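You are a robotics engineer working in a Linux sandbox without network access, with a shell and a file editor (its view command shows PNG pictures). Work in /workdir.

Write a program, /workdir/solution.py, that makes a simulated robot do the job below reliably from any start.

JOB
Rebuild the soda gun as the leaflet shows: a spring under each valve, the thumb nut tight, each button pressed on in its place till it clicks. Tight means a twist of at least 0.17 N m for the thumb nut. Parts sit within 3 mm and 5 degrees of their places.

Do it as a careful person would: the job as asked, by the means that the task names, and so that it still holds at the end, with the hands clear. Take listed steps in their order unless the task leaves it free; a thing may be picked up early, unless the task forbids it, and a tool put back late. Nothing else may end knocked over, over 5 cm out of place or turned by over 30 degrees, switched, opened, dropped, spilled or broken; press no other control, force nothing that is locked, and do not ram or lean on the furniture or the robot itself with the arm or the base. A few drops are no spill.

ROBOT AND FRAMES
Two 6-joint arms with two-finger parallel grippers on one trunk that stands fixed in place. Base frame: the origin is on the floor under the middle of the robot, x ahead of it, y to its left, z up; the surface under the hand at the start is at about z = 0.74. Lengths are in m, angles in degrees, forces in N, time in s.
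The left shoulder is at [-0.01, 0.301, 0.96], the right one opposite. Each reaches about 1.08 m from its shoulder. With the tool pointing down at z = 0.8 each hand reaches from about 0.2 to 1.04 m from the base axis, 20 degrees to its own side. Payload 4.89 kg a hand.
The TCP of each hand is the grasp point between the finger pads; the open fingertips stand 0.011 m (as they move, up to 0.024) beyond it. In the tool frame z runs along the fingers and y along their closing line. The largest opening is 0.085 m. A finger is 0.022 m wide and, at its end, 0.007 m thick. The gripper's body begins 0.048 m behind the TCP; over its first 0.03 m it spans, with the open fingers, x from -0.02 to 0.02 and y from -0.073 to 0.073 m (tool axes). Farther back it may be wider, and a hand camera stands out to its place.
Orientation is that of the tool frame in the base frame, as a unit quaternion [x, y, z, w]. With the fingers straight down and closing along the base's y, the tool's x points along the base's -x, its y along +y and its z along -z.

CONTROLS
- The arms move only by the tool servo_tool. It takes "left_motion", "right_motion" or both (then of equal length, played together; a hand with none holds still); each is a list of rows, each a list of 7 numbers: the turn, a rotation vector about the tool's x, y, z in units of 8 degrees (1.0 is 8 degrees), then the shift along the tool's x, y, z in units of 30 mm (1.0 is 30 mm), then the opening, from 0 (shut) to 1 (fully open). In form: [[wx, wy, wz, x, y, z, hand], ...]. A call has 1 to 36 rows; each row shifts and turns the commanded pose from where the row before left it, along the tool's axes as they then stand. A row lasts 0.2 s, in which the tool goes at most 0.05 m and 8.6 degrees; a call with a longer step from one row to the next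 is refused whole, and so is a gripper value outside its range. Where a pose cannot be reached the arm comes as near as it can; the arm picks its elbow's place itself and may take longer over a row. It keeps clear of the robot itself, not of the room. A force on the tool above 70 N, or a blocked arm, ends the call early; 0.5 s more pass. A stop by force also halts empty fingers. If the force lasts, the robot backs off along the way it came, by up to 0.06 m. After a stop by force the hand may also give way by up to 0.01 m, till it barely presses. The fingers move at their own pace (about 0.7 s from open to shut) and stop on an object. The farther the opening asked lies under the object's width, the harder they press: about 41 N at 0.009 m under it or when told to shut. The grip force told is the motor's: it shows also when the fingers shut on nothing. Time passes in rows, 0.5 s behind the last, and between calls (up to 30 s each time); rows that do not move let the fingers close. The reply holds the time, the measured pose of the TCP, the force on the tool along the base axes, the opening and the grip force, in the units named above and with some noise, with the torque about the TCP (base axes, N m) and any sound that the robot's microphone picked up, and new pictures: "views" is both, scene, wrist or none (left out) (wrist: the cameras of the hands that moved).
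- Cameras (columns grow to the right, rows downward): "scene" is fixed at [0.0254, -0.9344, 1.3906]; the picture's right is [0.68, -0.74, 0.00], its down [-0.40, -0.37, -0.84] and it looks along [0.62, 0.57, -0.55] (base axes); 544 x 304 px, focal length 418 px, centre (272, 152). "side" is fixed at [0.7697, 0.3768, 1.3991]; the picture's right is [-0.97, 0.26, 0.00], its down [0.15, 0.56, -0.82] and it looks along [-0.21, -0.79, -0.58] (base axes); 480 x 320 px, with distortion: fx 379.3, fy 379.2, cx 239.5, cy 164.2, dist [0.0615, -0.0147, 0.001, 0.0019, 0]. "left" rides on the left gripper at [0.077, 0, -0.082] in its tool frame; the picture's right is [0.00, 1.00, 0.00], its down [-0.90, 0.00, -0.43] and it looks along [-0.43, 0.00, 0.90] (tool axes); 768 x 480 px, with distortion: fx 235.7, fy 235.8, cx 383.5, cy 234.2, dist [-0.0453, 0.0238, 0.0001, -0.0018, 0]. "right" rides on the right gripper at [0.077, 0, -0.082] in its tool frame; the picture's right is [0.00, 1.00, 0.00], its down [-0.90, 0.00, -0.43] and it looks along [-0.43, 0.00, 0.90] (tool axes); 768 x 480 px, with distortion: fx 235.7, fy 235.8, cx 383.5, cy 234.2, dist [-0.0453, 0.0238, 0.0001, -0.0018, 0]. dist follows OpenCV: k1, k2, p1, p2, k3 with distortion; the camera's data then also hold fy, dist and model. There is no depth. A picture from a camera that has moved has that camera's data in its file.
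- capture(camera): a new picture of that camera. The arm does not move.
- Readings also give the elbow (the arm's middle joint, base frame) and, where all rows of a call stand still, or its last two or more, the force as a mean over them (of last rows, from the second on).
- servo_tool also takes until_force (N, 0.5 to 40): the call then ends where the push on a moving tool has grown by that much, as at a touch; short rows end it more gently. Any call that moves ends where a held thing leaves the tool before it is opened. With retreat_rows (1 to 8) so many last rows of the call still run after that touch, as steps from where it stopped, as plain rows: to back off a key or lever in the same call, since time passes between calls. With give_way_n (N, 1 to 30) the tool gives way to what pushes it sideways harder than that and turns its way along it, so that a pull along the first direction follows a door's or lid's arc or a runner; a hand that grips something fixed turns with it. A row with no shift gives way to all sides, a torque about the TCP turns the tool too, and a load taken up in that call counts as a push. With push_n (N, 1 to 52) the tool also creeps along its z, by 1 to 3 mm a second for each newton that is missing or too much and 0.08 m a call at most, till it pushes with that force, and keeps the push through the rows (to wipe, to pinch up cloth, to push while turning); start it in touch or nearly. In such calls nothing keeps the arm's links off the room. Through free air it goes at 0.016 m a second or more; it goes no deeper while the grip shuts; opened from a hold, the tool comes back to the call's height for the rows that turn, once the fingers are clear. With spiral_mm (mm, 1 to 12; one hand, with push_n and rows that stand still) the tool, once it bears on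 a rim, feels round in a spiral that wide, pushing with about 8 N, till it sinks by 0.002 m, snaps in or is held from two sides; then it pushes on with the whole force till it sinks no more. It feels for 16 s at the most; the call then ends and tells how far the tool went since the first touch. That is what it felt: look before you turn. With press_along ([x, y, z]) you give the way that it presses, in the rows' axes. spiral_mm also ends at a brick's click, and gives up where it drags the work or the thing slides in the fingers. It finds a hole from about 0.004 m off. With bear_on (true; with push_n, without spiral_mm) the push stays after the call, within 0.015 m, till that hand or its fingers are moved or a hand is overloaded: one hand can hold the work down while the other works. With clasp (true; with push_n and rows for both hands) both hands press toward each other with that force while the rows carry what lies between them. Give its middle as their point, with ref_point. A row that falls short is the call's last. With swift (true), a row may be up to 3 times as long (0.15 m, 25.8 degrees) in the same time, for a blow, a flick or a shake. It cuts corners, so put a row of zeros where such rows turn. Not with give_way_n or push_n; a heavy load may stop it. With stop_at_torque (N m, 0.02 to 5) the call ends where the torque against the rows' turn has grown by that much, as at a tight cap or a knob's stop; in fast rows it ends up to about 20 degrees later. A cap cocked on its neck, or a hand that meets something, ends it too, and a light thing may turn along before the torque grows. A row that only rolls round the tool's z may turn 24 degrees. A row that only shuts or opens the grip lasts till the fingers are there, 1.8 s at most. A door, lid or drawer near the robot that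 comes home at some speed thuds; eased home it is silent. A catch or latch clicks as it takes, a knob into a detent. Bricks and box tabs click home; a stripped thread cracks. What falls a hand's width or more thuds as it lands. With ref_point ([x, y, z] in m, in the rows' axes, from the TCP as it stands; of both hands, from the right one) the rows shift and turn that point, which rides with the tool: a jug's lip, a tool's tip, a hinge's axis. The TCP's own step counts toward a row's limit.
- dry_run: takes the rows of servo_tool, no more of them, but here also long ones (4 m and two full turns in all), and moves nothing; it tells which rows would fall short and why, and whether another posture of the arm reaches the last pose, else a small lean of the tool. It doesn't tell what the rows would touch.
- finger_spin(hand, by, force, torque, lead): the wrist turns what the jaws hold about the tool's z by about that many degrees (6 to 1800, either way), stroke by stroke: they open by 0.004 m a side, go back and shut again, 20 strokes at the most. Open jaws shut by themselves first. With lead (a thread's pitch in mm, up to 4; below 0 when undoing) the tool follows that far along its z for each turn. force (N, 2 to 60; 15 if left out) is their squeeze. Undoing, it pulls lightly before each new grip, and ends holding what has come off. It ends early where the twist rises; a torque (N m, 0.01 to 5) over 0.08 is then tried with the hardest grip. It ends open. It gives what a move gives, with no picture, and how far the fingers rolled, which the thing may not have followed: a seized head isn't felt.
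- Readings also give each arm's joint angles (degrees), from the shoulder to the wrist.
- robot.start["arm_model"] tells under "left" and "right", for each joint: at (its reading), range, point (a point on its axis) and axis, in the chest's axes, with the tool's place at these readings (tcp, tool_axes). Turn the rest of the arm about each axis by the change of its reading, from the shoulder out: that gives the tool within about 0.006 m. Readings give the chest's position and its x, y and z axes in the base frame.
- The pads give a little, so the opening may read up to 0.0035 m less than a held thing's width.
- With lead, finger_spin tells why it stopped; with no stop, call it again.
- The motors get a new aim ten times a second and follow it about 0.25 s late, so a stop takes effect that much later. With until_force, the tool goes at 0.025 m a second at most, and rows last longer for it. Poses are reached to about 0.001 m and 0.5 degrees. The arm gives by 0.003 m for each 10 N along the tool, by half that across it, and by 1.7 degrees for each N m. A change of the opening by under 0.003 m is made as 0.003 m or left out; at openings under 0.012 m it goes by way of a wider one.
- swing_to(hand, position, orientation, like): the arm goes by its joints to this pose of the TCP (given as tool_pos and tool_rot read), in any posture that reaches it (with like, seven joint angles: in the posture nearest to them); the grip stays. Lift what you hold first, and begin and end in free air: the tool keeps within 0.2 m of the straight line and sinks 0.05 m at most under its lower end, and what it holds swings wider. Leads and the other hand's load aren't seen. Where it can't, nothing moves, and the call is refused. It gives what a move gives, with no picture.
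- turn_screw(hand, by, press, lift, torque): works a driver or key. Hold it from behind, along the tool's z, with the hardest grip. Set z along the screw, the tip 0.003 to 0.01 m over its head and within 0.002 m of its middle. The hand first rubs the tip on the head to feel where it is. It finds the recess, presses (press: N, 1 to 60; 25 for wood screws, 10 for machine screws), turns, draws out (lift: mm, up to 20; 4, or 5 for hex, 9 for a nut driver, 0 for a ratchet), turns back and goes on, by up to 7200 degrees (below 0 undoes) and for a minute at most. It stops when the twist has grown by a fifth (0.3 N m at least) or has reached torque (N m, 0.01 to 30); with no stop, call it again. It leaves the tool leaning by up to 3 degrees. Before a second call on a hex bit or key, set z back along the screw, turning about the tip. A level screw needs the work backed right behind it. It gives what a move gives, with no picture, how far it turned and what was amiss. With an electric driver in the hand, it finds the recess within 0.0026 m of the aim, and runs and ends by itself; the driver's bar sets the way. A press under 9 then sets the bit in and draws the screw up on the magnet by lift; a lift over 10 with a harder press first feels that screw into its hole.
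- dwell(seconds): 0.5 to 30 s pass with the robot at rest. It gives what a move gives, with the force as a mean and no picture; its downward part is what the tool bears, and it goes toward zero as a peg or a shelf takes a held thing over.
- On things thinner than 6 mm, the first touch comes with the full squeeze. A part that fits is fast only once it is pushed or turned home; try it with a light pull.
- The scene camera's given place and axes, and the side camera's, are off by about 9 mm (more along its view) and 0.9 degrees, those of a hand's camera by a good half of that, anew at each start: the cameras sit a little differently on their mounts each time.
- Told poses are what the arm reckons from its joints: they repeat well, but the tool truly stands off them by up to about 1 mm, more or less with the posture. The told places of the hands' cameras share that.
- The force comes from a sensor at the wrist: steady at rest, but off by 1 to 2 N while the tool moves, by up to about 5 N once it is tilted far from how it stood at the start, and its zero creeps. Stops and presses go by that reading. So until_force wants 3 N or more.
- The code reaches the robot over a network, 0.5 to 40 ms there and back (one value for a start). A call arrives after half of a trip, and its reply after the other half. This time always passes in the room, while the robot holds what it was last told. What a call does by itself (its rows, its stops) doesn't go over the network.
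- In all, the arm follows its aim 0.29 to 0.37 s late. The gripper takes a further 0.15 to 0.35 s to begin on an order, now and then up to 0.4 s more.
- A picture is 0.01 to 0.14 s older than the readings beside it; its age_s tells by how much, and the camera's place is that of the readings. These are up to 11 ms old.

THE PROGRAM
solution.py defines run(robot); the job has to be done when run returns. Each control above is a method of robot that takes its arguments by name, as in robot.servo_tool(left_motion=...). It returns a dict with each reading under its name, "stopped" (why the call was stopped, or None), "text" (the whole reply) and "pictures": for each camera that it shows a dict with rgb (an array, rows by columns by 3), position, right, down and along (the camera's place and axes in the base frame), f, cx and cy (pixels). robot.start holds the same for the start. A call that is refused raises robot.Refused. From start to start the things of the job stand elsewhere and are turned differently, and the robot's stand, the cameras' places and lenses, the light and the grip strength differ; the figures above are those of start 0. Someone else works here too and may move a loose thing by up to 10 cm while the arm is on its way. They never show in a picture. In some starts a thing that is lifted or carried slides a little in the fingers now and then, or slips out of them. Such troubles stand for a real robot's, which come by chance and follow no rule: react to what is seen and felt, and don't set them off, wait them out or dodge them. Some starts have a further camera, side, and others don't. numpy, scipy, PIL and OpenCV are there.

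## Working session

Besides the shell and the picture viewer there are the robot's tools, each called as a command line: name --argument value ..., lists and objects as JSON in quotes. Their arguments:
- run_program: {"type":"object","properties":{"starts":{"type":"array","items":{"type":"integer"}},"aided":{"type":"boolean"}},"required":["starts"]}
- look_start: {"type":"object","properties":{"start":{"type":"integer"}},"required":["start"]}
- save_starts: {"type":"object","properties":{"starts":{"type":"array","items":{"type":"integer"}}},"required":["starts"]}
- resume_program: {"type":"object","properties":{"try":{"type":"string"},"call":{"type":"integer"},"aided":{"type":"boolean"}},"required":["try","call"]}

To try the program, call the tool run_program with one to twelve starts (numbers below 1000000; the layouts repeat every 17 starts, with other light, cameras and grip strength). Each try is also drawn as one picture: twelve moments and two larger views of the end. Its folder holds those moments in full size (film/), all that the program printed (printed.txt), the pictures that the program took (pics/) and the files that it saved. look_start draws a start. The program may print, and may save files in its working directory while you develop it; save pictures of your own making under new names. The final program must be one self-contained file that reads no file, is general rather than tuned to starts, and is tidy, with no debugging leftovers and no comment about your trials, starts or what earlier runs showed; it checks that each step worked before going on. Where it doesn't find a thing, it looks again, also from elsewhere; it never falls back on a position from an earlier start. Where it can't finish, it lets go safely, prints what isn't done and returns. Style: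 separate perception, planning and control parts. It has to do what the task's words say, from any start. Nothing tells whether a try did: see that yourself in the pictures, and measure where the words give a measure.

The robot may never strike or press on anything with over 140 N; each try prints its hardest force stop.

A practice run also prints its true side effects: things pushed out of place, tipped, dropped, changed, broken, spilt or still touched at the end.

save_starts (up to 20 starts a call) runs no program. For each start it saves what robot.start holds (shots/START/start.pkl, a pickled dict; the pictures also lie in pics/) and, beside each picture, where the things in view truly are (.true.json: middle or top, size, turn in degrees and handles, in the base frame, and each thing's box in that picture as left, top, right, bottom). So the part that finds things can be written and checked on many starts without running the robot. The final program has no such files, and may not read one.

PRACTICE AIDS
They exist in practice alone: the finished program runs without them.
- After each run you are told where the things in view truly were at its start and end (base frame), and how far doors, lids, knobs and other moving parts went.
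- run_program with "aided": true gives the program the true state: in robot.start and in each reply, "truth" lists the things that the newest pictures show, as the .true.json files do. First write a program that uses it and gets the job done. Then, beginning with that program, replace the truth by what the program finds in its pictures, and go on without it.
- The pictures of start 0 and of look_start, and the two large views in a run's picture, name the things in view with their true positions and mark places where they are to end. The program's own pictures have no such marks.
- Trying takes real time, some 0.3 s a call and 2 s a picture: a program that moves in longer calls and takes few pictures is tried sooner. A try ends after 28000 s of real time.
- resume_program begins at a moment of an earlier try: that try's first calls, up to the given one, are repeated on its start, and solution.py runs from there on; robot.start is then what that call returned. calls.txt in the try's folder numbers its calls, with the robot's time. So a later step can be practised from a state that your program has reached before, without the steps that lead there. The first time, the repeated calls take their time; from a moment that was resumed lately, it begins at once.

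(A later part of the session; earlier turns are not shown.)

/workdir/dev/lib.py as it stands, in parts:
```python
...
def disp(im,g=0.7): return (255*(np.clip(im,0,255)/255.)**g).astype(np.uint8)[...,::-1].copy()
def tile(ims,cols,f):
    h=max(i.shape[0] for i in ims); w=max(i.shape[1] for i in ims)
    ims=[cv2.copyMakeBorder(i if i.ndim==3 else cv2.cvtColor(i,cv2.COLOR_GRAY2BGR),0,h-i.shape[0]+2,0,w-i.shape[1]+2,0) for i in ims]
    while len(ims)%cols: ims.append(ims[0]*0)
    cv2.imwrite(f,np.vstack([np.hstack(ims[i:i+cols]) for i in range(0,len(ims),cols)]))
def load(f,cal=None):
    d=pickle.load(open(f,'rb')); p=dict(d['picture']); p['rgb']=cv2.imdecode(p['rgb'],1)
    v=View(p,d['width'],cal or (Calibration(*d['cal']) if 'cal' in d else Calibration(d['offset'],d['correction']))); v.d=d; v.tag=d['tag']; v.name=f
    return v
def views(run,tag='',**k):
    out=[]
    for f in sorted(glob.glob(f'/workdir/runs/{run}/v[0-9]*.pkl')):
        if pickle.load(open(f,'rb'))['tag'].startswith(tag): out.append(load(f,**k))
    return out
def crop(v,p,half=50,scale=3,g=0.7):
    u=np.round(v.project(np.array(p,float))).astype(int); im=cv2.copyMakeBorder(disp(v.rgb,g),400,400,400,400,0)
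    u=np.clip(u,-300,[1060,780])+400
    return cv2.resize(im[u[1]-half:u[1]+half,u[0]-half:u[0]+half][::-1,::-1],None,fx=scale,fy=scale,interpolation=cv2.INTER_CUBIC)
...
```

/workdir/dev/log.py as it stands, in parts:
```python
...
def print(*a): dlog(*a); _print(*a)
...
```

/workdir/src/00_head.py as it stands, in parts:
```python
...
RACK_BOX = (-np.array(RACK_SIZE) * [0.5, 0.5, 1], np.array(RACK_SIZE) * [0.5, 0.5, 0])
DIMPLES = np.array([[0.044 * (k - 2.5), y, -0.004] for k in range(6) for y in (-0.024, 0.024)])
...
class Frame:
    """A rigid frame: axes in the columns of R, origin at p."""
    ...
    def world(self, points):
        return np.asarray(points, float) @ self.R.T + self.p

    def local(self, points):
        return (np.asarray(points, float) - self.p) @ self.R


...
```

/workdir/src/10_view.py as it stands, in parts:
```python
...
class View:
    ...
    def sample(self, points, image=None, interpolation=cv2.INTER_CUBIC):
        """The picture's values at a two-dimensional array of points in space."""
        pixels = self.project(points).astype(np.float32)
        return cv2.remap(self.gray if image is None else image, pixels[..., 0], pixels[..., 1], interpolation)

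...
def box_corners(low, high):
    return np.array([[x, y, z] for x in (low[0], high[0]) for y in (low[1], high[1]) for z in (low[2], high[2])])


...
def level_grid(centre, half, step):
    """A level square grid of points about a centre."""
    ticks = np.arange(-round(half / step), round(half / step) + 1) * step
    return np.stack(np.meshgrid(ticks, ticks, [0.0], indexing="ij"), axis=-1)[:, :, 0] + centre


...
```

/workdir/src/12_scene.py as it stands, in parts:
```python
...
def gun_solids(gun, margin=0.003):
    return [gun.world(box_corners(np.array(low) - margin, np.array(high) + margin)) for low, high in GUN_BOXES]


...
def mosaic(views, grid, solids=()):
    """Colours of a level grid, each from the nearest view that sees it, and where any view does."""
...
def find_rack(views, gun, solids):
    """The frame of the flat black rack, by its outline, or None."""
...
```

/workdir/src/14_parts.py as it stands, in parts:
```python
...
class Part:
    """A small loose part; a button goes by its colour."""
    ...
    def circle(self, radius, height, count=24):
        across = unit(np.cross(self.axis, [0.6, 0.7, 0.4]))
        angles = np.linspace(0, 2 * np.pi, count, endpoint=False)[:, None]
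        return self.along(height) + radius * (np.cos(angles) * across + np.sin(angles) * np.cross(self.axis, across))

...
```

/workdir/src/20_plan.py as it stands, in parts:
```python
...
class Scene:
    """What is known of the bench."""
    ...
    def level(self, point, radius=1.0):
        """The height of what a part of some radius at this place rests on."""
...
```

```bash
cd /workdir; for s in 0 1 4 5; do echo "== $s"; tail -1 runs/016_start$s/log.txt; grep -E '^EXC|False|-> None|set_down|make_room' runs/016_start$s/log.txt | cut -c1-200 | head -30; done; grep -E 'plate' runs/016_start4/log.txt | head -20 | cut -c1-200
```

```text
== 0
END calls 286 clock 760 real 1025 cpu 63
> survey (.) -> None 24.5s
> set_down (., spool[-0.0009  0.      0.029 ] axis[-0.64 -0.   -0.77] 0.60, Grasp([ 0.7033 -0.1564  0.7654] s89 p50 w0.006 turn-90)) -> None 1.2s
== 1
END calls 286 clock 771 real 1040 cpu 64
> survey (.) -> None 24.9s
> set_down (., spool[-0.0009  0.      0.029 ] axis[-0.64  0.   -0.77] 0.61, Grasp([ 0.66   -0.1106  0.7654] s94 p50 w0.006 turn-90)) -> None 1.7s
== 4
END calls 507 clock 1086 real 1413 cpu 345
> survey (.) -> None 24.2s
EXC lower Dropped 
EXC fit_spring Dropped 
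> find_plate  -> None 18.7s
> survey (.) -> None 48.2s
> plan_grasp  -> None 3.2s
> set_down (., spring[0.     0.     0.0231] axis[-0.  0. -1.] 0.68, Grasp([ 0.8043 -0.3359  0.7711] s0 p0 w0.012 turn0)) -> None 0.9s
> make_room (., spring[ 0.7644 -0.3594  0.753 ] 0.55) -> None 3.3s
> take (., Grasp([ 0.6984 -0.0611  0.7711] s-90 p0 w0.012 turn0)) -> False 0.1s
> plan_grasp  -> None 0.4s
> set_down (., spool[0.    0.    0.027] axis[-0.  0. -1.] 0.72, Grasp([ 0.8456 -0.1088  0.781 ] s-90 p0 w0.006 turn0)) -> None 0.1s
> make_room (., spring[ 0.774  -0.1576  0.751 ] axis[-0.07  1.    0.  ] 0.53) -> None 1.2s
> plan_grasp  -> None 3.6s
> set_down (., spool[0.    0.    0.027] axis[-0.  0. -1.] 0.70, Grasp([ 0.797  -0.4253  0.781 ] s-90 p0 w0.006 turn0)) -> None 0.1s
> make_room (., spring[ 0.7644 -0.3594  0.753 ] 0.55) -> None 1.3s
> take (., Grasp([ 0.6968 -0.0608  0.7711] s-90 p0 w0.012 turn0)) -> False 0.1s
> plan_grasp  -> None 0.5s
> set_down (., spring[0.0021 0.     0.0257] 0.60, Grasp([ 0.6836 -0.0636  0.767 ] s11 p-40 w0.012 turn90)) -> None 0.2s
> make_room (., spring[ 0.774  -0.1576  0.751 ] axis[-0.07  1.    0.  ] 0.53) -> None 1.3s
EXC lower Dropped 
EXC fit_spool Dropped 
> survey (.) -> None 20.6s
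> set_down (., spool[-0.0075  0.      0.0196] axis[-1. -0.  0.] 0.61, Grasp([ 0.8331 -0.5108  0.7656] s-14 p0 w0.012 turn0)) -> None 0.7s
> set_down (., spool[-0.0009  0.      0.029 ] axis[-0.64  0.   -0.77] 0.61, Grasp([ 0.6409 -0.0139  0.7654] s-20 p50 w0.006 turn-90)) -> None 0.1s
> find_plate  -> None 12.0s
> survey (.) -> None 22.2s
> fit_plate (.) -> False 22.2s
> find_plate  -> None 18.7s
> survey (.) -> None 34.3s
> fit_plate (.) -> False 34.3s
== 5
END calls 339 clock 719 real 1018 cpu 245
> survey (.) -> None 23.8s
> find_plate  -> None 1.0s
EXC fit_plate Setback the plate has gone
> find_plate  -> None 19.4s
> survey (.) -> None 40.8s
> find_plate  -> None 19.4s
> survey (.) -> None 40.7s
> fit_plate (.) -> False 40.7s
> find_plate  -> None 10.2s
> survey (.) -> None 20.9s
> fit_plate (.) -> False 20.9s
> find_plate  -> None 17.5s
> survey (.) -> None 34.4s
> fit_plate (.) -> False 34.4s
> find_plate  -> None 18.5s
> survey (.) -> None 39.0s
> fit_plate (.) -> False 39.0s
> find_plate  -> None 11.8s
> survey (.) -> None 21.9s
> fit_plate (.) -> False 21.9s
> refit_plate  -> [ 0.7575 -0.008   0.7582] y-4.5 0.0s
> find_plate  -> [ 0.7575 -0.008   0.7582] y-4.5 4.4s
> find_plate  -> None 18.7s
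> find_plate  -> None 12.0s
> fit_plate (.) -> False 22.2s
> find_plate  -> None 18.7s
> fit_plate (.) -> False 34.3s
> find_plate  -> None 15.0s
> fit_plate (.) -> False 39.9s
> find_plate  -> None 13.4s
> fit_plate (.) -> False 26.8s
> find_plate  -> None 20.2s
> fit_plate (.) -> False 43.1s
> find_plate  -> None 20.3s
> fit_plate (.) -> False 38.5s
Stopped: the button plate would not go in place. Not done: button plate, thumb nut, red button, yellow button, white button, orange button, green button, blue button.
```

```bash
cd /workdir; grep -n '' runs/016_start4/log.txt | sed -n '/survey (.) -> None 24.2/,$p' | cut -d: -f2- | grep -v 'look survey' | grep -vE 'servo[0-9]+  t.*w0.085' | cut -c1-190 | sed "s/: the force on the tool changed.*//" | head -150
```

```text
> survey (.) -> None 24.2s
  #41 servo16  t83.6 p[0.5041, -0.4915, 0.8267] F[-0.1, -0.4, 0.3] w0.0236 f0 
  #42 look inspect spring 0.5047 -0.4154 0.7480
> inspect (., spring[ 0.5047 -0.4154  0.748 ] 0.64) -> spring[ 0.5054 -0.4158  0.748 ] 0.72 0.4s
> plan_grasp  -> Grasp([ 0.5054 -0.4158  0.7711] s-90 p0 w0.012 turn0) 0.0s
  #43 servo4  t85.5 p[0.5052, -0.4151, 0.8112] F[0.0, -0.3, 0.0] w0.0236 f0 
  #44 servo8 {'until_force': 4.0} t87.7 p[0.5051, -0.4149, 0.771] F[-0.4, 0.1, 0.8] w0.0236 f0 
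  #45 servo1  t89.0 p[0.5051, -0.4149, 0.7709] F[0.2, -0.3, 1.0] w0.0120 f35 
> take (., Grasp([ 0.5054 -0.4158  0.7711] s-90 p0 w0.012 turn0)) -> True 0.0s
  #46 servo4  t90.4 p[0.5051, -0.4152, 0.8114] F[0.1, -0.3, -0.5] w0.0120 f35 
  #47 servo18  t95.1 p[0.7539, -0.1944, 0.8901] F[-0.3, 0.6, 0.8] w0.0120 f35 
  #48 servo12 {'until_force': 4.0} t98.1 p[0.7539, -0.1942, 0.8501] F[-0.2, -0.1, 0.3] w0.0120 f35 
> lower  -> 0.0060 0.5s
  #49 servo1  t99.3 p[0.7539, -0.1942, 0.8501] F[-0.1, -0.5, 1.0] w0.0203 f0 
  #50 servo5  t101.0 p[0.7537, -0.1941, 0.9003] F[0.3, 0.1, -0.2] w0.0203 f0 
> fit_spring (., 0) -> True 1.0s
  #51 servo11  t103.9 p[0.5376, -0.0667, 0.827] F[-0.1, 0.2, 1.1] w0.0243 f0 
  #52 look inspect spring 0.5382 0.0094 0.7480
> inspect (., spring[0.5382 0.0094 0.748 ] 0.62) -> spring[0.5389 0.0097 0.748 ] 0.75 0.4s
> plan_grasp  -> Grasp([0.5389 0.0097 0.7711] s-90 p0 w0.012 turn0) 0.0s
  #53 servo4  t105.7 p[0.5384, 0.0102, 0.8118] F[0.5, -0.5, 0.4] w0.0243 f0 
  #54 servo8 {'until_force': 4.0} t108.0 p[0.5383, 0.0103, 0.7718] F[-0.5, -0.4, 0.4] w0.0243 f0 
  #55 servo1  t109.2 p[0.5383, 0.0103, 0.7718] F[0.0, -0.4, 1.0] w0.0116 f35 
> take (., Grasp([0.5389 0.0097 0.7711] s-90 p0 w0.012 turn0)) -> True 0.0s
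  #56 servo4  t110.6 p[0.5383, 0.0099, 0.812] F[0.2, -0.4, -0.1] w0.0116 f35 
  #57 servo16  t114.8 p[0.7542, -0.168, 0.8907] F[0.1, 0.5, 0.6] w0.0116 f35 
  #58 servo12 {'until_force': 4.0} t117.8 p[0.7537, -0.168, 0.8506] F[-0.2, -0.1, 0.8] w0.0116 f35 
> lower  -> 0.0055 0.4s
  #59 servo1  t119.1 p[0.7537, -0.168, 0.8505] F[-0.7, -0.2, 0.7] w0.0203 f0 
  #60 servo5  t120.7 p[0.7532, -0.1682, 0.9007] F[-0.3, -0.1, -0.2] w0.0203 f0 
> fit_spring (., 1) -> True 0.9s
  #61 servo10  t123.5 p[0.6488, -0.1271, 0.8274] F[-0.3, 0.2, 0.2] w0.0243 f0 
  #62 look inspect spring 0.6871 -0.0616 0.7480
> inspect (., spring[ 0.6871 -0.0616  0.748 ] 0.57) -> spring[ 0.6865 -0.0611  0.748 ] 0.71 0.6s
> plan_grasp  -> Grasp([ 0.6865 -0.0611  0.7711] s-90 p0 w0.012 turn0) 0.0s
  #63 servo10  t126.7 p[0.6856, -0.0608, 0.8125] F[0.3, -0.7, 1.1] w0.0243 f0 
  #64 swing  t127.5 p[0.6869, -0.0614, 0.8103] F[0.3, 0.2, 0.4] w0.0243 f0 
  #65 servo8 {'until_force': 4.0} t129.7 p[0.6869, -0.0614, 0.7715] F[-0.2, 0.4, 1.0] w0.0243 f0 
  #66 servo1  t130.9 p[0.6862, -0.0615, 0.7713] F[-0.1, 0.6, 0.6] w0.0120 f34 
> take (., Grasp([ 0.6865 -0.0611  0.7711] s-90 p0 w0.012 turn0)) -> True 0.1s
  #67 servo4  t132.4 p[0.6864, -0.0616, 0.811] F[-0.4, 0.0, -0.3] w0.0120 f35 
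  #68 servo12  t133.9 p[0.6865, -0.0614, 0.895] F[-0.1, 0.1, -0.1] w0.0000 f28 {'stopped': 'stopped in row 5 (right hand): the held thing left the tool; the commanded pose is now the measure
EXC lower Dropped 
EXC fit_spring Dropped 
  #69 servo4  t135.4 p[0.6866, -0.0616, 0.9255] F[0.3, 0.5, -0.1] w0.0000 f28 
  #71 swing  t137.4 p[0.6864, -0.0616, 0.9151] F[0.0, 0.1, 0.4] w0.0851 f0 
> find_plate  -> None 18.7s
> survey (.) -> None 48.2s
  #102 servo35  t207.6 p[0.8018, -0.3811, 0.8054] F[-0.3, -0.3, 0.4] w0.0243 f0 
  #103 look inspect spring 0.7644 -0.3594 0.7530
> inspect (., spring[ 0.7644 -0.3594  0.753 ] 0.55) -> spring[ 0.7644 -0.3594  0.753 ] 0.55 0.8s
> plan_grasp  -> None 3.2s
> plan_grasp  -> Grasp([ 0.8037 -0.3358  0.7711] s0 p0 w0.012 turn0) 0.3s
  #104 servo36  t219.4 p[0.8027, -0.4125, 0.8339] F[0.0, -0.4, 0.5] w0.0243 f0 
  #105 servo5  t221.1 p[0.8029, -0.4127, 0.8256] F[-0.3, -0.5, 0.7] w0.0243 f0 
  #106 look inspect spring 0.8037 -0.3358 0.7480
> inspect (., spring[ 0.8037 -0.3358  0.748 ] 0.59) -> spring[ 0.8043 -0.3359  0.748 ] 0.68 1.8s
> plan_grasp  -> Grasp([ 0.8043 -0.3359  0.7711] s0 p0 w0.012 turn0) 0.2s
  #107 servo14  t226.2 p[0.8035, -0.3358, 0.8097] F[0.1, -0.2, 0.8] w0.0243 f0 
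  #108 swing  t227.0 p[0.8037, -0.3357, 0.8111] F[0.4, 0.1, 0.5] w0.0243 f0 
  #109 servo8 {'until_force': 4.0} t229.2 p[0.8042, -0.3354, 0.7711] F[-0.1, 0.3, 1.1] w0.0243 f0 
  #110 servo1  t230.6 p[0.8042, -0.3354, 0.7711] F[0.0, 0.3, 1.0] w0.0116 f35 
> take (., Grasp([ 0.8043 -0.3359  0.7711] s0 p0 w0.012 turn0)) -> True 0.1s
  #111 servo4  t232.1 p[0.8041, -0.3357, 0.811] F[-0.2, 0.3, -0.2] w0.0116 f35 
  #112 servo22  t238.0 p[0.5794, -0.0085, 0.8013] F[0.4, -0.2, 0.6] w0.0116 f34 
  #113 servo9 {'until_force': 4.0} t240.5 p[0.58, -0.0083, 0.7712] F[0.5, 0.4, 0.9] w0.0116 f35 {'stopped': "stopped in row 9 (right hand)
  #114 servo2  t242.1 p[0.58, -0.0083, 0.7712] F[0.0, 0.1, 0.5] w0.0243 f0 
  #115 servo4  t243.6 p[0.5801, -0.0085, 0.8109] F[-0.8, 0.2, -0.3] w0.0243 f0 
> set_down (., spring[0.     0.     0.0231] axis[-0.  0. -1.] 0.68, Grasp([ 0.8043 -0.3359  0.7711] s0 p0 w0.012 turn0)) -> None 0.9s
> make_room (., spring[ 0.7644 -0.3594  0.753 ] 0.55) -> None 3.3s
  #116 servo13  t246.9 p[0.5797, -0.0856, 0.826] F[-0.3, 0.8, 0.2] w0.0243 f0 
  #117 swing  t247.7 p[0.5796, -0.0856, 0.8259] F[0.1, 0.2, 0.2] w0.0243 f0 
  #118 look inspect spring 0.5799 -0.0086 0.7480
> inspect (., spring[ 0.5799 -0.0086  0.748 ] 0.68) -> spring[ 0.5794 -0.0084  0.748 ] 0.72 0.4s
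> plan_grasp  -> Grasp([ 0.5794 -0.0084  0.7711] s-90 p0 w0.012 turn0) 0.0s
  #119 servo4  t249.6 p[0.5793, -0.0081, 0.8105] F[-0.7, -1.1, 0.9] w0.0243 f0 
  #120 servo8 {'until_force': 4.0} t251.8 p[0.5795, -0.0082, 0.7713] F[0.0, 0.0, 0.3] w0.0243 f0 
  #121 servo1  t253.2 p[0.5795, -0.0082, 0.7712] F[-0.3, 0.3, 0.3] w0.0116 f35 
> take (., Grasp([ 0.5794 -0.0084  0.7711] s-90 p0 w0.012 turn0)) -> True 0.0s
  #122 servo4  t254.7 p[0.5791, -0.0083, 0.8108] F[-0.5, -0.6, -0.3] w0.0116 f35 
  #123 servo15  t258.5 p[0.7539, -0.1421, 0.8906] F[-0.1, -0.4, 0.3] w0.0116 f35 
  #124 servo12 {'until_force': 4.0} t261.6 p[0.754, -0.1423, 0.8497] F[-0.1, 0.2, 1.5] w0.0116 f35 
> lower  -> 0.0064 0.3s
  #125 servo1  t262.8 p[0.754, -0.1423, 0.8497] F[0.3, 0.1, 0.5] w0.0203 f0 
  #126 servo5  t264.4 p[0.754, -0.1424, 0.9008] F[-0.3, 0.0, -0.5] w0.0203 f0 
> fit_spring (., 2) -> True 8.1s
  #127 servo13  t267.8 p[0.6333, -0.0984, 0.8245] F[-0.1, -0.8, 0.9] w0.0243 f0 
  #128 look inspect spring 0.7000 -0.0600 0.7460
> inspect (., spring[ 0.7   -0.06   0.746] axis[1. 0. 0.] 0.65) -> spring[ 0.6984 -0.0611  0.748 ] 0.54 0.8s
> plan_grasp  -> Grasp([ 0.6984 -0.0611  0.7711] s-90 p0 w0.012 turn0) 0.0s
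  #129 servo10  t271.1 p[0.6978, -0.0612, 0.811] F[-0.8, -0.6, 0.0] w0.0243 f0 
  #130 servo8 {'until_force': 4.0} t273.4 p[0.6981, -0.0614, 0.7716] F[-0.8, -0.6, 1.1] w0.0243 f0 
  #131 servo1  t274.8 p[0.6981, -0.0614, 0.7716] F[-1.0, -0.4, 0.8] w0.0160 f35 
  #132 servo1  t276.0 p[0.6981, -0.0614, 0.7716] F[-1.0, -0.5, 0.7] w0.0239 f0 
  #133 servo4  t277.4 p[0.698, -0.0613, 0.8112] F[-0.1, -0.6, -0.6] w0.0239 f0 
> take (., Grasp([ 0.6984 -0.0611  0.7711] s-90 p0 w0.012 turn0)) -> False 0.1s
  #134 servo17  t282.1 p[0.8111, -0.1362, 0.8292] F[0.1, 0.5, 1.0] w0.0239 f0 
  #135 look inspect spring 0.7740 -0.1576 0.7510
> inspect (., spring[ 0.774  -0.1576  0.751 ] axis[-0.07  1.    0.  ] 0.53) -> spring[ 0.774  -0.1576  0.751 ] axis[-0.07  1.    0.  ] 0.53 1.2s
> plan_grasp  -> None 0.4s
> plan_grasp  -> Grasp([ 0.8453 -0.1088  0.781 ] s-90 p0 w0.006 turn0) 0.0s
  #136 servo15  t286.9 p[0.8449, -0.1851, 0.8079] F[0.2, -0.8, 1.0] w0.0239 f0 
  #137 look inspect spool 0.8453 -0.1088 0.7540
> inspect (., spool[ 0.8453 -0.1088  0.754 ] 0.81) -> spool[ 0.8456 -0.1088  0.754 ] 0.72 0.9s
> plan_grasp  -> Grasp([ 0.8456 -0.1088  0.781 ] s-90 p0 w0.006 turn0) 0.0s
  #138 servo4  t289.2 p[0.8449, -0.1089, 0.821] F[-0.4, -0.4, -0.5] w0.0181 f0 
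  #139 servo8 {'until_force': 4.0} t291.4 p[0.8452, -0.1089, 0.7812] F[-0.4, -0.5, 0.7] w0.0181 f0 
  #140 servo1  t292.9 p[0.8451, -0.1089, 0.7812] F[-0.6, -0.3, 0.5] w0.0061 f33 
> take (., Grasp([ 0.8456 -0.1088  0.781 ] s-90 p0 w0.006 turn0)) -> True 0.1s
  #141 servo4  t294.3 p[0.8451, -0.1089, 0.8214] F[-1.3, -0.3, -0.2] w0.0061 f33 
  #142 servo14  t297.8 p[0.5793, -0.0081, 0.8115] F[-0.2, 0.1, 1.0] w0.0061 f33 
  #143 servo9 {'until_force': 4.0} t300.3 p[0.5793, -0.008, 0.781] F[-0.6, -0.1, 3.1] w0.0061 f33 
  #144 servo1  t301.5 p[0.5795, -0.0081, 0.7789] F[-0.3, 0.2, 1.0] w0.0181 f0 
  #145 servo4  t302.9 p[0.5795, -0.0081, 0.8197] F[-0.2, -0.2, -0.1] w0.0181 f0 
> set_down (., spool[0.    0.    0.027] axis[-0.  0. -1.] 0.72, Grasp([ 0.8456 -0.1088  0.781 ] s-90 p0 w0.006 turn0)) -> None 0.1s
> make_room (., spring[ 0.774  -0.1576  0.751 ] axis[-0.07  1.    0.  ] 0.53) -> None 1.2s
  #146 servo5  t304.6 p[0.6647, -0.0322, 0.8268] F[-0.5, -0.6, 0.4] w0.0239 f0 
  #147 look inspect spring 0.6653 0.0443 0.7480
> inspect (., spring[0.6653 0.0443 0.748 ] 0.62) -> spring[0.6655 0.0433 0.748 ] 0.70 0.7s
> plan_grasp  -> Grasp([0.6655 0.0433 0.7711] s-90 p0 w0.012 turn0) 0.0s
  #148 servo4  t306.8 p[0.6654, 0.0442, 0.8114] F[-0.3, -0.3, 0.4] w0.0239 f0 
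  #149 servo8 {'until_force': 4.0} t309.0 p[0.6653, 0.0439, 0.771] F[-0.5, 0.0, 0.6] w0.0239 f0 
  #150 servo1  t310.4 p[0.6653, 0.0439, 0.7711] F[0.0, -0.3, 1.1] w0.0120 f34 
> take (., Grasp([0.6655 0.0433 0.7711] s-90 p0 w0.012 turn0)) -> True 0.0s
  #151 servo4  t311.9 p[0.6653, 0.0439, 0.8116] F[-0.2, 0.3, -0.3] w0.0120 f34 
  #152 servo16  t316.0 p[0.7253, -0.1944, 0.8906] F[-0.7, 0.5, 1.0] w0.0120 f35 
  #153 servo12 {'until_force': 4.0} t319.1 p[0.7259, -0.1944, 0.8501] F[-0.3, 0.5, 1.3] w0.0120 f35 
> lower  -> 0.0060 0.4s
  #154 servo1  t320.3 p[0.7259, -0.1944, 0.8501] F[-0.4, 0.6, 0.6] w0.0203 f0 
  #155 servo5  t321.9 p[0.7251, -0.1944, 0.901] F[-0.2, 0.2, 0.4] w0.0203 f0 
> fit_spring (., 3) -> True 4.8s
  #156 servo9  t324.7 p[0.8422, -0.2957, 0.8269] F[-0.2, 0.0, 1.0] w0.0243 f0 
  #157 look inspect spring 0.8425 -0.2195 0.7480
> inspect (., spring[ 0.8425 -0.2195  0.748 ] 0.62) -> spring[ 0.8426 -0.2191  0.748 ] 0.67 1.0s
> plan_grasp  -> Grasp([ 0.8426 -0.2191  0.7711] s-140 p0 w0.012 turn0) 0.2s
  #158 servo9  t328.1 p[0.8421, -0.2191, 0.8116] F[-0.8, 0.3, 0.5] w0.0243 f0 
  #159 servo8 {'until_force': 4.0} t330.3 p[0.8425, -0.2193, 0.7715] F[-0.4, 0.3, 1.4] w0.0243 f0 
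  #160 servo1  t331.8 p[0.8425, -0.2194, 0.7715] F[-0.4, 0.3, 1.7] w0.0116 f35 
> take (., Grasp([ 0.8426 -0.2191  0.7711] s-140 p0 w0.012 turn0)) -> True 0.1s
  #161 servo4  t333.2 p[0.8427, -0.2193, 0.8117] F[0.2, 0.1, 0.2] w0.0116 f35 
  #162 servo16  t337.3 p[0.7258, -0.1684, 0.891] F[-0.2, -0.2, 1.1] w0.0116 f35 
  #163 servo12 {'until_force': 4.0} t340.4 p[0.7259, -0.1685, 0.8505] F[0.2, -0.6, 0.6] w0.0116 f34 
> lower  -> 0.0056 0.3s
  #164 servo1  t341.6 p[0.7259, -0.1685, 0.8505] F[0.3, -0.8, 0.7] w0.0203 f0 
  #165 servo5  t343.2 p[0.7256, -0.1685, 0.9011] F[-0.7, 0.2, 0.0] w0.0203 f0 
> fit_spring (., 4) -> True 1.7s
  #166 servo36  t351.9 p[0.802, -0.3813, 0.8083] F[0.1, -0.3, 0.6] w0.0243 f0 
  #167 servo1  t352.7 p[0.802, -0.3812, 0.8082] F[0.0, -0.2, 0.6] w0.0243 f0 
  #168 swing  t353.5 p[0.802, -0.3811, 0.8063] F[-0.1, -0.5, 0.7] w0.0243 f0 
  #169 look inspect spring 0.7644 -0.3594 0.7530
```

```bash
cd /workdir; grep -n '' runs/016_start4/log.txt | sed -n '/#169 look/,$p' | cut -d: -f2- | grep -v 'look survey' | grep -E '^>|^EXC|left the|look' | cut -c1-170 | head -60; grep -B7 'EXC fit_spool' runs/016_start4/log.txt | cut -c1-200
```

```text
  #169 look inspect spring 0.7644 -0.3594 0.7530
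> inspect (., spring[ 0.7644 -0.3594  0.753 ] 0.55) -> spring[ 0.7644 -0.3594  0.753 ] 0.55 1.0s
> plan_grasp  -> None 3.6s
> plan_grasp  -> Grasp([ 0.7964 -0.4254  0.781 ] s-90 p0 w0.006 turn0) 0.0s
  #172 look inspect spool 0.7964 -0.4254 0.7540
> inspect (., spool[ 0.7964 -0.4254  0.754 ] 0.78) -> spool[ 0.797  -0.4253  0.754 ] 0.70 1.1s
> plan_grasp  -> Grasp([ 0.797  -0.4253  0.781 ] s-90 p0 w0.006 turn0) 0.0s
> take (., Grasp([ 0.797  -0.4253  0.781 ] s-90 p0 w0.006 turn0)) -> True 0.1s
> set_down (., spool[0.    0.    0.027] axis[-0.  0. -1.] 0.70, Grasp([ 0.797  -0.4253  0.781 ] s-90 p0 w0.006 turn0)) -> None 0.1s
> make_room (., spring[ 0.7644 -0.3594  0.753 ] 0.55) -> None 1.3s
  #183 look inspect spring 0.6984 -0.0611 0.7480
> inspect (., spring[ 0.6984 -0.0611  0.748 ] 0.54) -> spring[ 0.6968 -0.0608  0.748 ] 0.51 1.7s
> plan_grasp  -> Grasp([ 0.6968 -0.0608  0.7711] s-90 p0 w0.012 turn0) 0.0s
> take (., Grasp([ 0.6968 -0.0608  0.7711] s-90 p0 w0.012 turn0)) -> False 0.1s
  #190 look inspect spring 0.7740 -0.1576 0.7510
> inspect (., spring[ 0.774  -0.1576  0.751 ] axis[-0.07  1.    0.  ] 0.53) -> spring[ 0.774  -0.1576  0.751 ] axis[-0.07  1.    0.  ] 0.53 1.5s
> plan_grasp  -> None 0.5s
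> plan_grasp  -> Grasp([ 0.6968 -0.0608  0.7711] s-90 p0 w0.012 turn0) 0.0s
  #193 look inspect spring 0.6968 -0.0608 0.7480
> inspect (., spring[ 0.6968 -0.0608  0.748 ] 0.51) -> spring[ 0.6982 -0.0607  0.746 ] axis[0.98 0.19 0.  ] 0.60 0.9s
> plan_grasp  -> Grasp([ 0.6836 -0.0636  0.767 ] s11 p-40 w0.012 turn90) 0.0s
> take (., Grasp([ 0.6836 -0.0636  0.767 ] s11 p-40 w0.012 turn90)) -> True 0.1s
> set_down (., spring[0.0021 0.     0.0257] 0.60, Grasp([ 0.6836 -0.0636  0.767 ] s11 p-40 w0.012 turn90)) -> None 0.2s
> make_room (., spring[ 0.774  -0.1576  0.751 ] axis[-0.07  1.    0.  ] 0.53) -> None 1.3s
  #205 look inspect spring 0.4799 -0.4086 0.7480
> inspect (., spring[ 0.4799 -0.4086  0.748 ] axis[ 0.  0. -1.] 0.60) -> spring[ 0.4785 -0.4108  0.748 ] 0.80 0.5s
> plan_grasp  -> Grasp([ 0.4785 -0.4108  0.7711] s-90 p0 w0.012 turn0) 0.0s
> take (., Grasp([ 0.4785 -0.4108  0.7711] s-90 p0 w0.012 turn0)) -> True 0.0s
> lower  -> 0.0060 0.5s
> fit_spring (., 5) -> True 11.8s
  #215 look inspect spool 0.4438 -0.0624 0.7540
> inspect (., spool[ 0.4438 -0.0624  0.754 ] 0.76) -> spool[ 0.4438 -0.0626  0.754 ] 0.71 0.6s
> plan_grasp  -> Grasp([ 0.4438 -0.0626  0.781 ] s-90 p0 w0.006 turn0) 0.0s
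> take (., Grasp([ 0.4438 -0.0626  0.781 ] s-90 p0 w0.006 turn0)) -> True 0.0s
> lower  -> 0.0113 0.4s
> fit_spool (., 0) -> True 1.1s
  #226 look inspect spool 0.5848 -0.2943 0.7660
> inspect (., spool[ 0.5848 -0.2943  0.766 ] 0.68) -> spool[ 0.5848 -0.2951  0.766 ] 0.79 0.8s
> plan_grasp  -> Grasp([ 0.5848 -0.2951  0.793 ] s-90 p0 w0.006 turn0) 0.0s
> take (., Grasp([ 0.5848 -0.2951  0.793 ] s-90 p0 w0.006 turn0)) -> True 0.0s
> lower  -> 0.0081 0.5s
> fit_spool (., 1) -> True 1.4s
  #237 look inspect spool 0.5322 -0.1549 0.7540
> inspect (., spool[ 0.5322 -0.1549  0.754 ] 0.74) -> spool[ 0.5318 -0.1546  0.754 ] 0.67 0.6s
> plan_grasp  -> Grasp([ 0.5318 -0.1546  0.781 ] s0 p0 w0.006 turn0) 0.3s
> take (., Grasp([ 0.5318 -0.1546  0.781 ] s0 p0 w0.006 turn0)) -> True 0.0s
> lower  -> 0.0124 0.4s
> fit_spool (., 2) -> True 1.3s
  #248 look inspect spool 0.5799 -0.0086 0.7540
> inspect (., spool[ 0.5799 -0.0086  0.754 ] 0.72) -> spool[ 0.5798 -0.0081  0.754 ] 0.70 0.9s
> plan_grasp  -> Grasp([ 0.5798 -0.0081  0.781 ] s-90 p0 w0.006 turn0) 0.0s
> take (., Grasp([ 0.5798 -0.0081  0.781 ] s-90 p0 w0.006 turn0)) -> True 0.0s
> lower  -> 0.0118 0.3s
> fit_spool (., 3) -> True 1.3s
  #259 look inspect spool 0.7199 -0.4886 0.7540
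> inspect (., spool[ 0.7199 -0.4886  0.754 ] 0.70) -> spool[ 0.7195 -0.4883  0.754 ] 0.70 0.8s
> plan_grasp  -> Grasp([ 0.7195 -0.4883  0.781 ] s-90 p0 w0.006 turn0) 0.0s
> take (., Grasp([ 0.7195 -0.4883  0.781 ] s-90 p0 w0.006 turn0)) -> True 0.0s
  #264 servo19  t565.0 p[0.7197, -0.4659, 0.9299] F[0.2, -0.9, -0.2] w0.0000 f28 {'stopped': 'stopped in row 7 (right hand): the held thing left the tool; the commanded p
EXC lower Dropped 
  #260 servo4  t557.7 p[0.7199, -0.4884, 0.8211] F[0.2, -0.1, 0.5] w0.0181 f0 
  #261 servo8 {'until_force': 4.0} t559.9 p[0.7193, -0.488, 0.7813] F[-0.2, 0.5, 0.9] w0.0181 f0 
  #262 servo1  t561.1 p[0.7193, -0.4879, 0.7813] F[-0.3, 0.1, 0.8] w0.0061 f33 
> take (., Grasp([ 0.7195 -0.4883  0.781 ] s-90 p0 w0.006 turn0)) -> True 0.0s
  #263 servo4  t562.6 p[0.7196, -0.4883, 0.8211] F[0.2, 0.0, 0.2] w0.0061 f34 
  #264 servo19  t565.0 p[0.7197, -0.4659, 0.9299] F[0.2, -0.9, -0.2] w0.0000 f28 {'stopped': 'stopped in row 7 (right hand): the held thing left the tool; the commanded pose is now the measured one', 
EXC lower Dropped 
EXC fit_spool Dropped 
```

```bash
cd /workdir; cat > dev/u1.py <<'E'
exec(open('/workdir/dev/lib.py').read())
ims=[]
for n in (103,128,135):
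    v=load(f'runs/016_start4/v{n:04d}.pkl'); p=[float(x) for x in v.tag.split()[2:5]]
    ims.append(crop(v,p,60,3))
    print(v.tag,[ (t['name'],t['centre']) for t in v.d['truth'] if np.linalg.norm(np.array(t['centre'])-p)<0.05])
v=views('016_start5','fit_plate')[0]
print(v.d['pose'],v.d['scene']['plate'],v.d['scene']['gun'])
ims.append(crop(v,v.d['scene']['plate'][0],180,1))
tile(ims,4,'pics/a.png')
E
python3 dev/u1.py
```

```text
inspect spring 0.7644 -0.3594 0.7530 [('valve spring', [0.804, -0.336, 0.748])]
inspect spring 0.7000 -0.0600 0.7460 [('valve spring', [0.7, -0.06, 0.746])]
inspect spring 0.7740 -0.1576 0.7510 []
(array([ 0.9098, -0.1165,  0.8121]), -9.223381255906332, 0.0) (array([ 0.8197, -0.1019,  0.7588]), -9.22338125590632) (array([ 0.7904, -0.2186,  0.825 ]), -89.93251294617056)
```

View /workdir/pics/a.png

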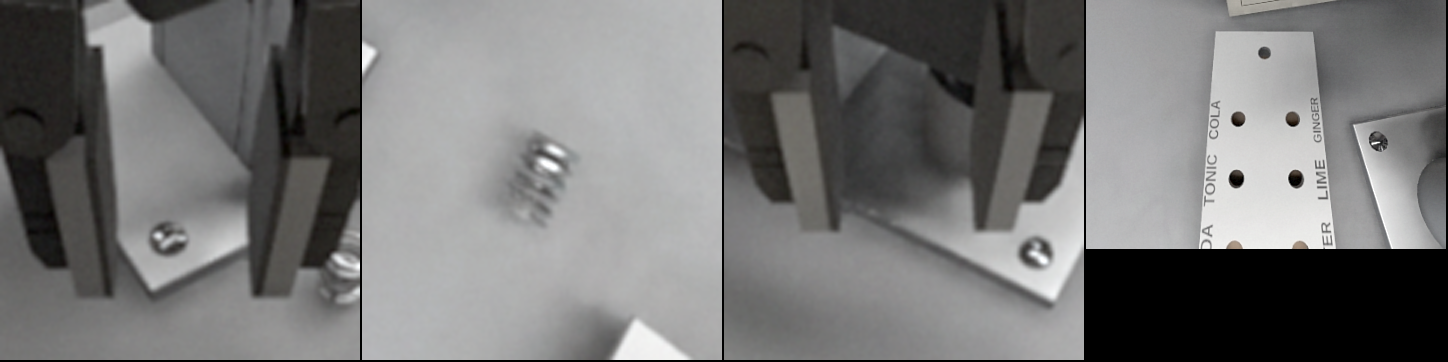

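```bash
cd /workdir; cat >> dev/lib.py <<'E'
def sceneof(v):
    s=v.d['scene']; fr=lambda f: f and Frame.level(*f)
    return Scene(fr(s['gun']),[(fr(f),w) for f,w in s['leaflets']],fr(s['rack']),fr(s['rest']),fr(s['plate']),s['clutter'].astype(float),[Part(*p) for p in s['parts']])
E
cat > dev/u2.py <<'E'
exec(open('/workdir/dev/lib.py').read())
v=load('runs/016_start4/v0226.pkl'); sc=sceneof(v)
print(sc.rack.p,sc.rack.yaw,sc.rack.local([0.585,-0.295,0.762]))
print([t for t in v.d['truth']][:3])
g=level_grid(sc.rack.p,0.15,0.0005)
im=disp(v.sample(g,v.rgb),0.5)
for d in sc.rack.world(DIMPLES): 
    c=((d-g[0,0])/0.0005).astype(int); cv2.circle(im,(int(c[1]),int(c[0])),3,(0,0,255),-1)
c=((sc.rack.world(box_corners(*RACK_BOX))[[1,3,7,5]]-g[0,0])/0.0005).astype(np.int32)[:,[1,0]]
cv2.polylines(im,[c.copy()],True,(0,255,0))
cv2.imwrite('pics/a.png',im[150:450])
E
python3 dev/u2.py
```

```text
[ 0.5918 -0.2323  0.752 ] 91.5 [-0.0625  0.0084  0.01  ]
[{'name': 'valve spring', 'centre': [0.726, -0.142, 0.805], 'size': [0.012, 0.012, 0.016], 'yaw': 104.0, 'tilt': 180, 'foot_top_z': [0.797, 0.813]}, {'name': 'valve spool', 'centre': [0.532, -0.155, 0.754], 'size': [0.012, 0.012, 0.028], 'yaw': 58.0, 'tilt': 0, 'foot_top_z': [0.74, 0.768]}, {'name': 'valve spring', 'centre': [0.726, -0.169, 0.805], 'size': [0.012, 0.012, 0.016], 'yaw': -101.0, 'tilt': 0, 'foot_top_z': [0.797, 0.813]}]
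```

View /workdir/pics/a.png

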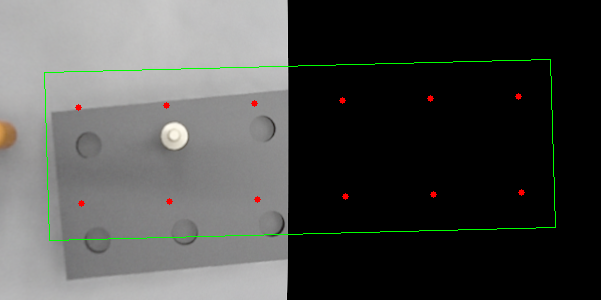

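```bash
cd /workdir; cat > dev/u3.py <<'E'
exec(open('/workdir/dev/lib.py').read())
vs=views('016_start4','survey'); sc=sceneof(load('runs/016_start4/v0226.pkl'))
ims=[]
for group in (vs[:9],vs[9:24]):
    g=level_grid(sc.rack.p,0.16,0.001)
    im=disp(mosaic(group,g,gun_solids(sc.gun))[0],0.5)
    c=((sc.rack.world(box_corners(*RACK_BOX))[[1,3,7,5]]-g[0,0])/0.001).astype(np.int32)[:,[1,0]]
    cv2.polylines(im,[c.copy()],True,(0,255,0)); ims.append(im)
    r=find_rack(group,sc.gun,gun_solids(sc.gun)); print(r.p,r.yaw)
tile(ims,2,'pics/a.png')
E
python3 dev/u3.py
```

```text
[ 0.5918 -0.2323  0.752 ] 91.5
[ 0.6038 -0.2343  0.752 ] 96.00000000000001
```

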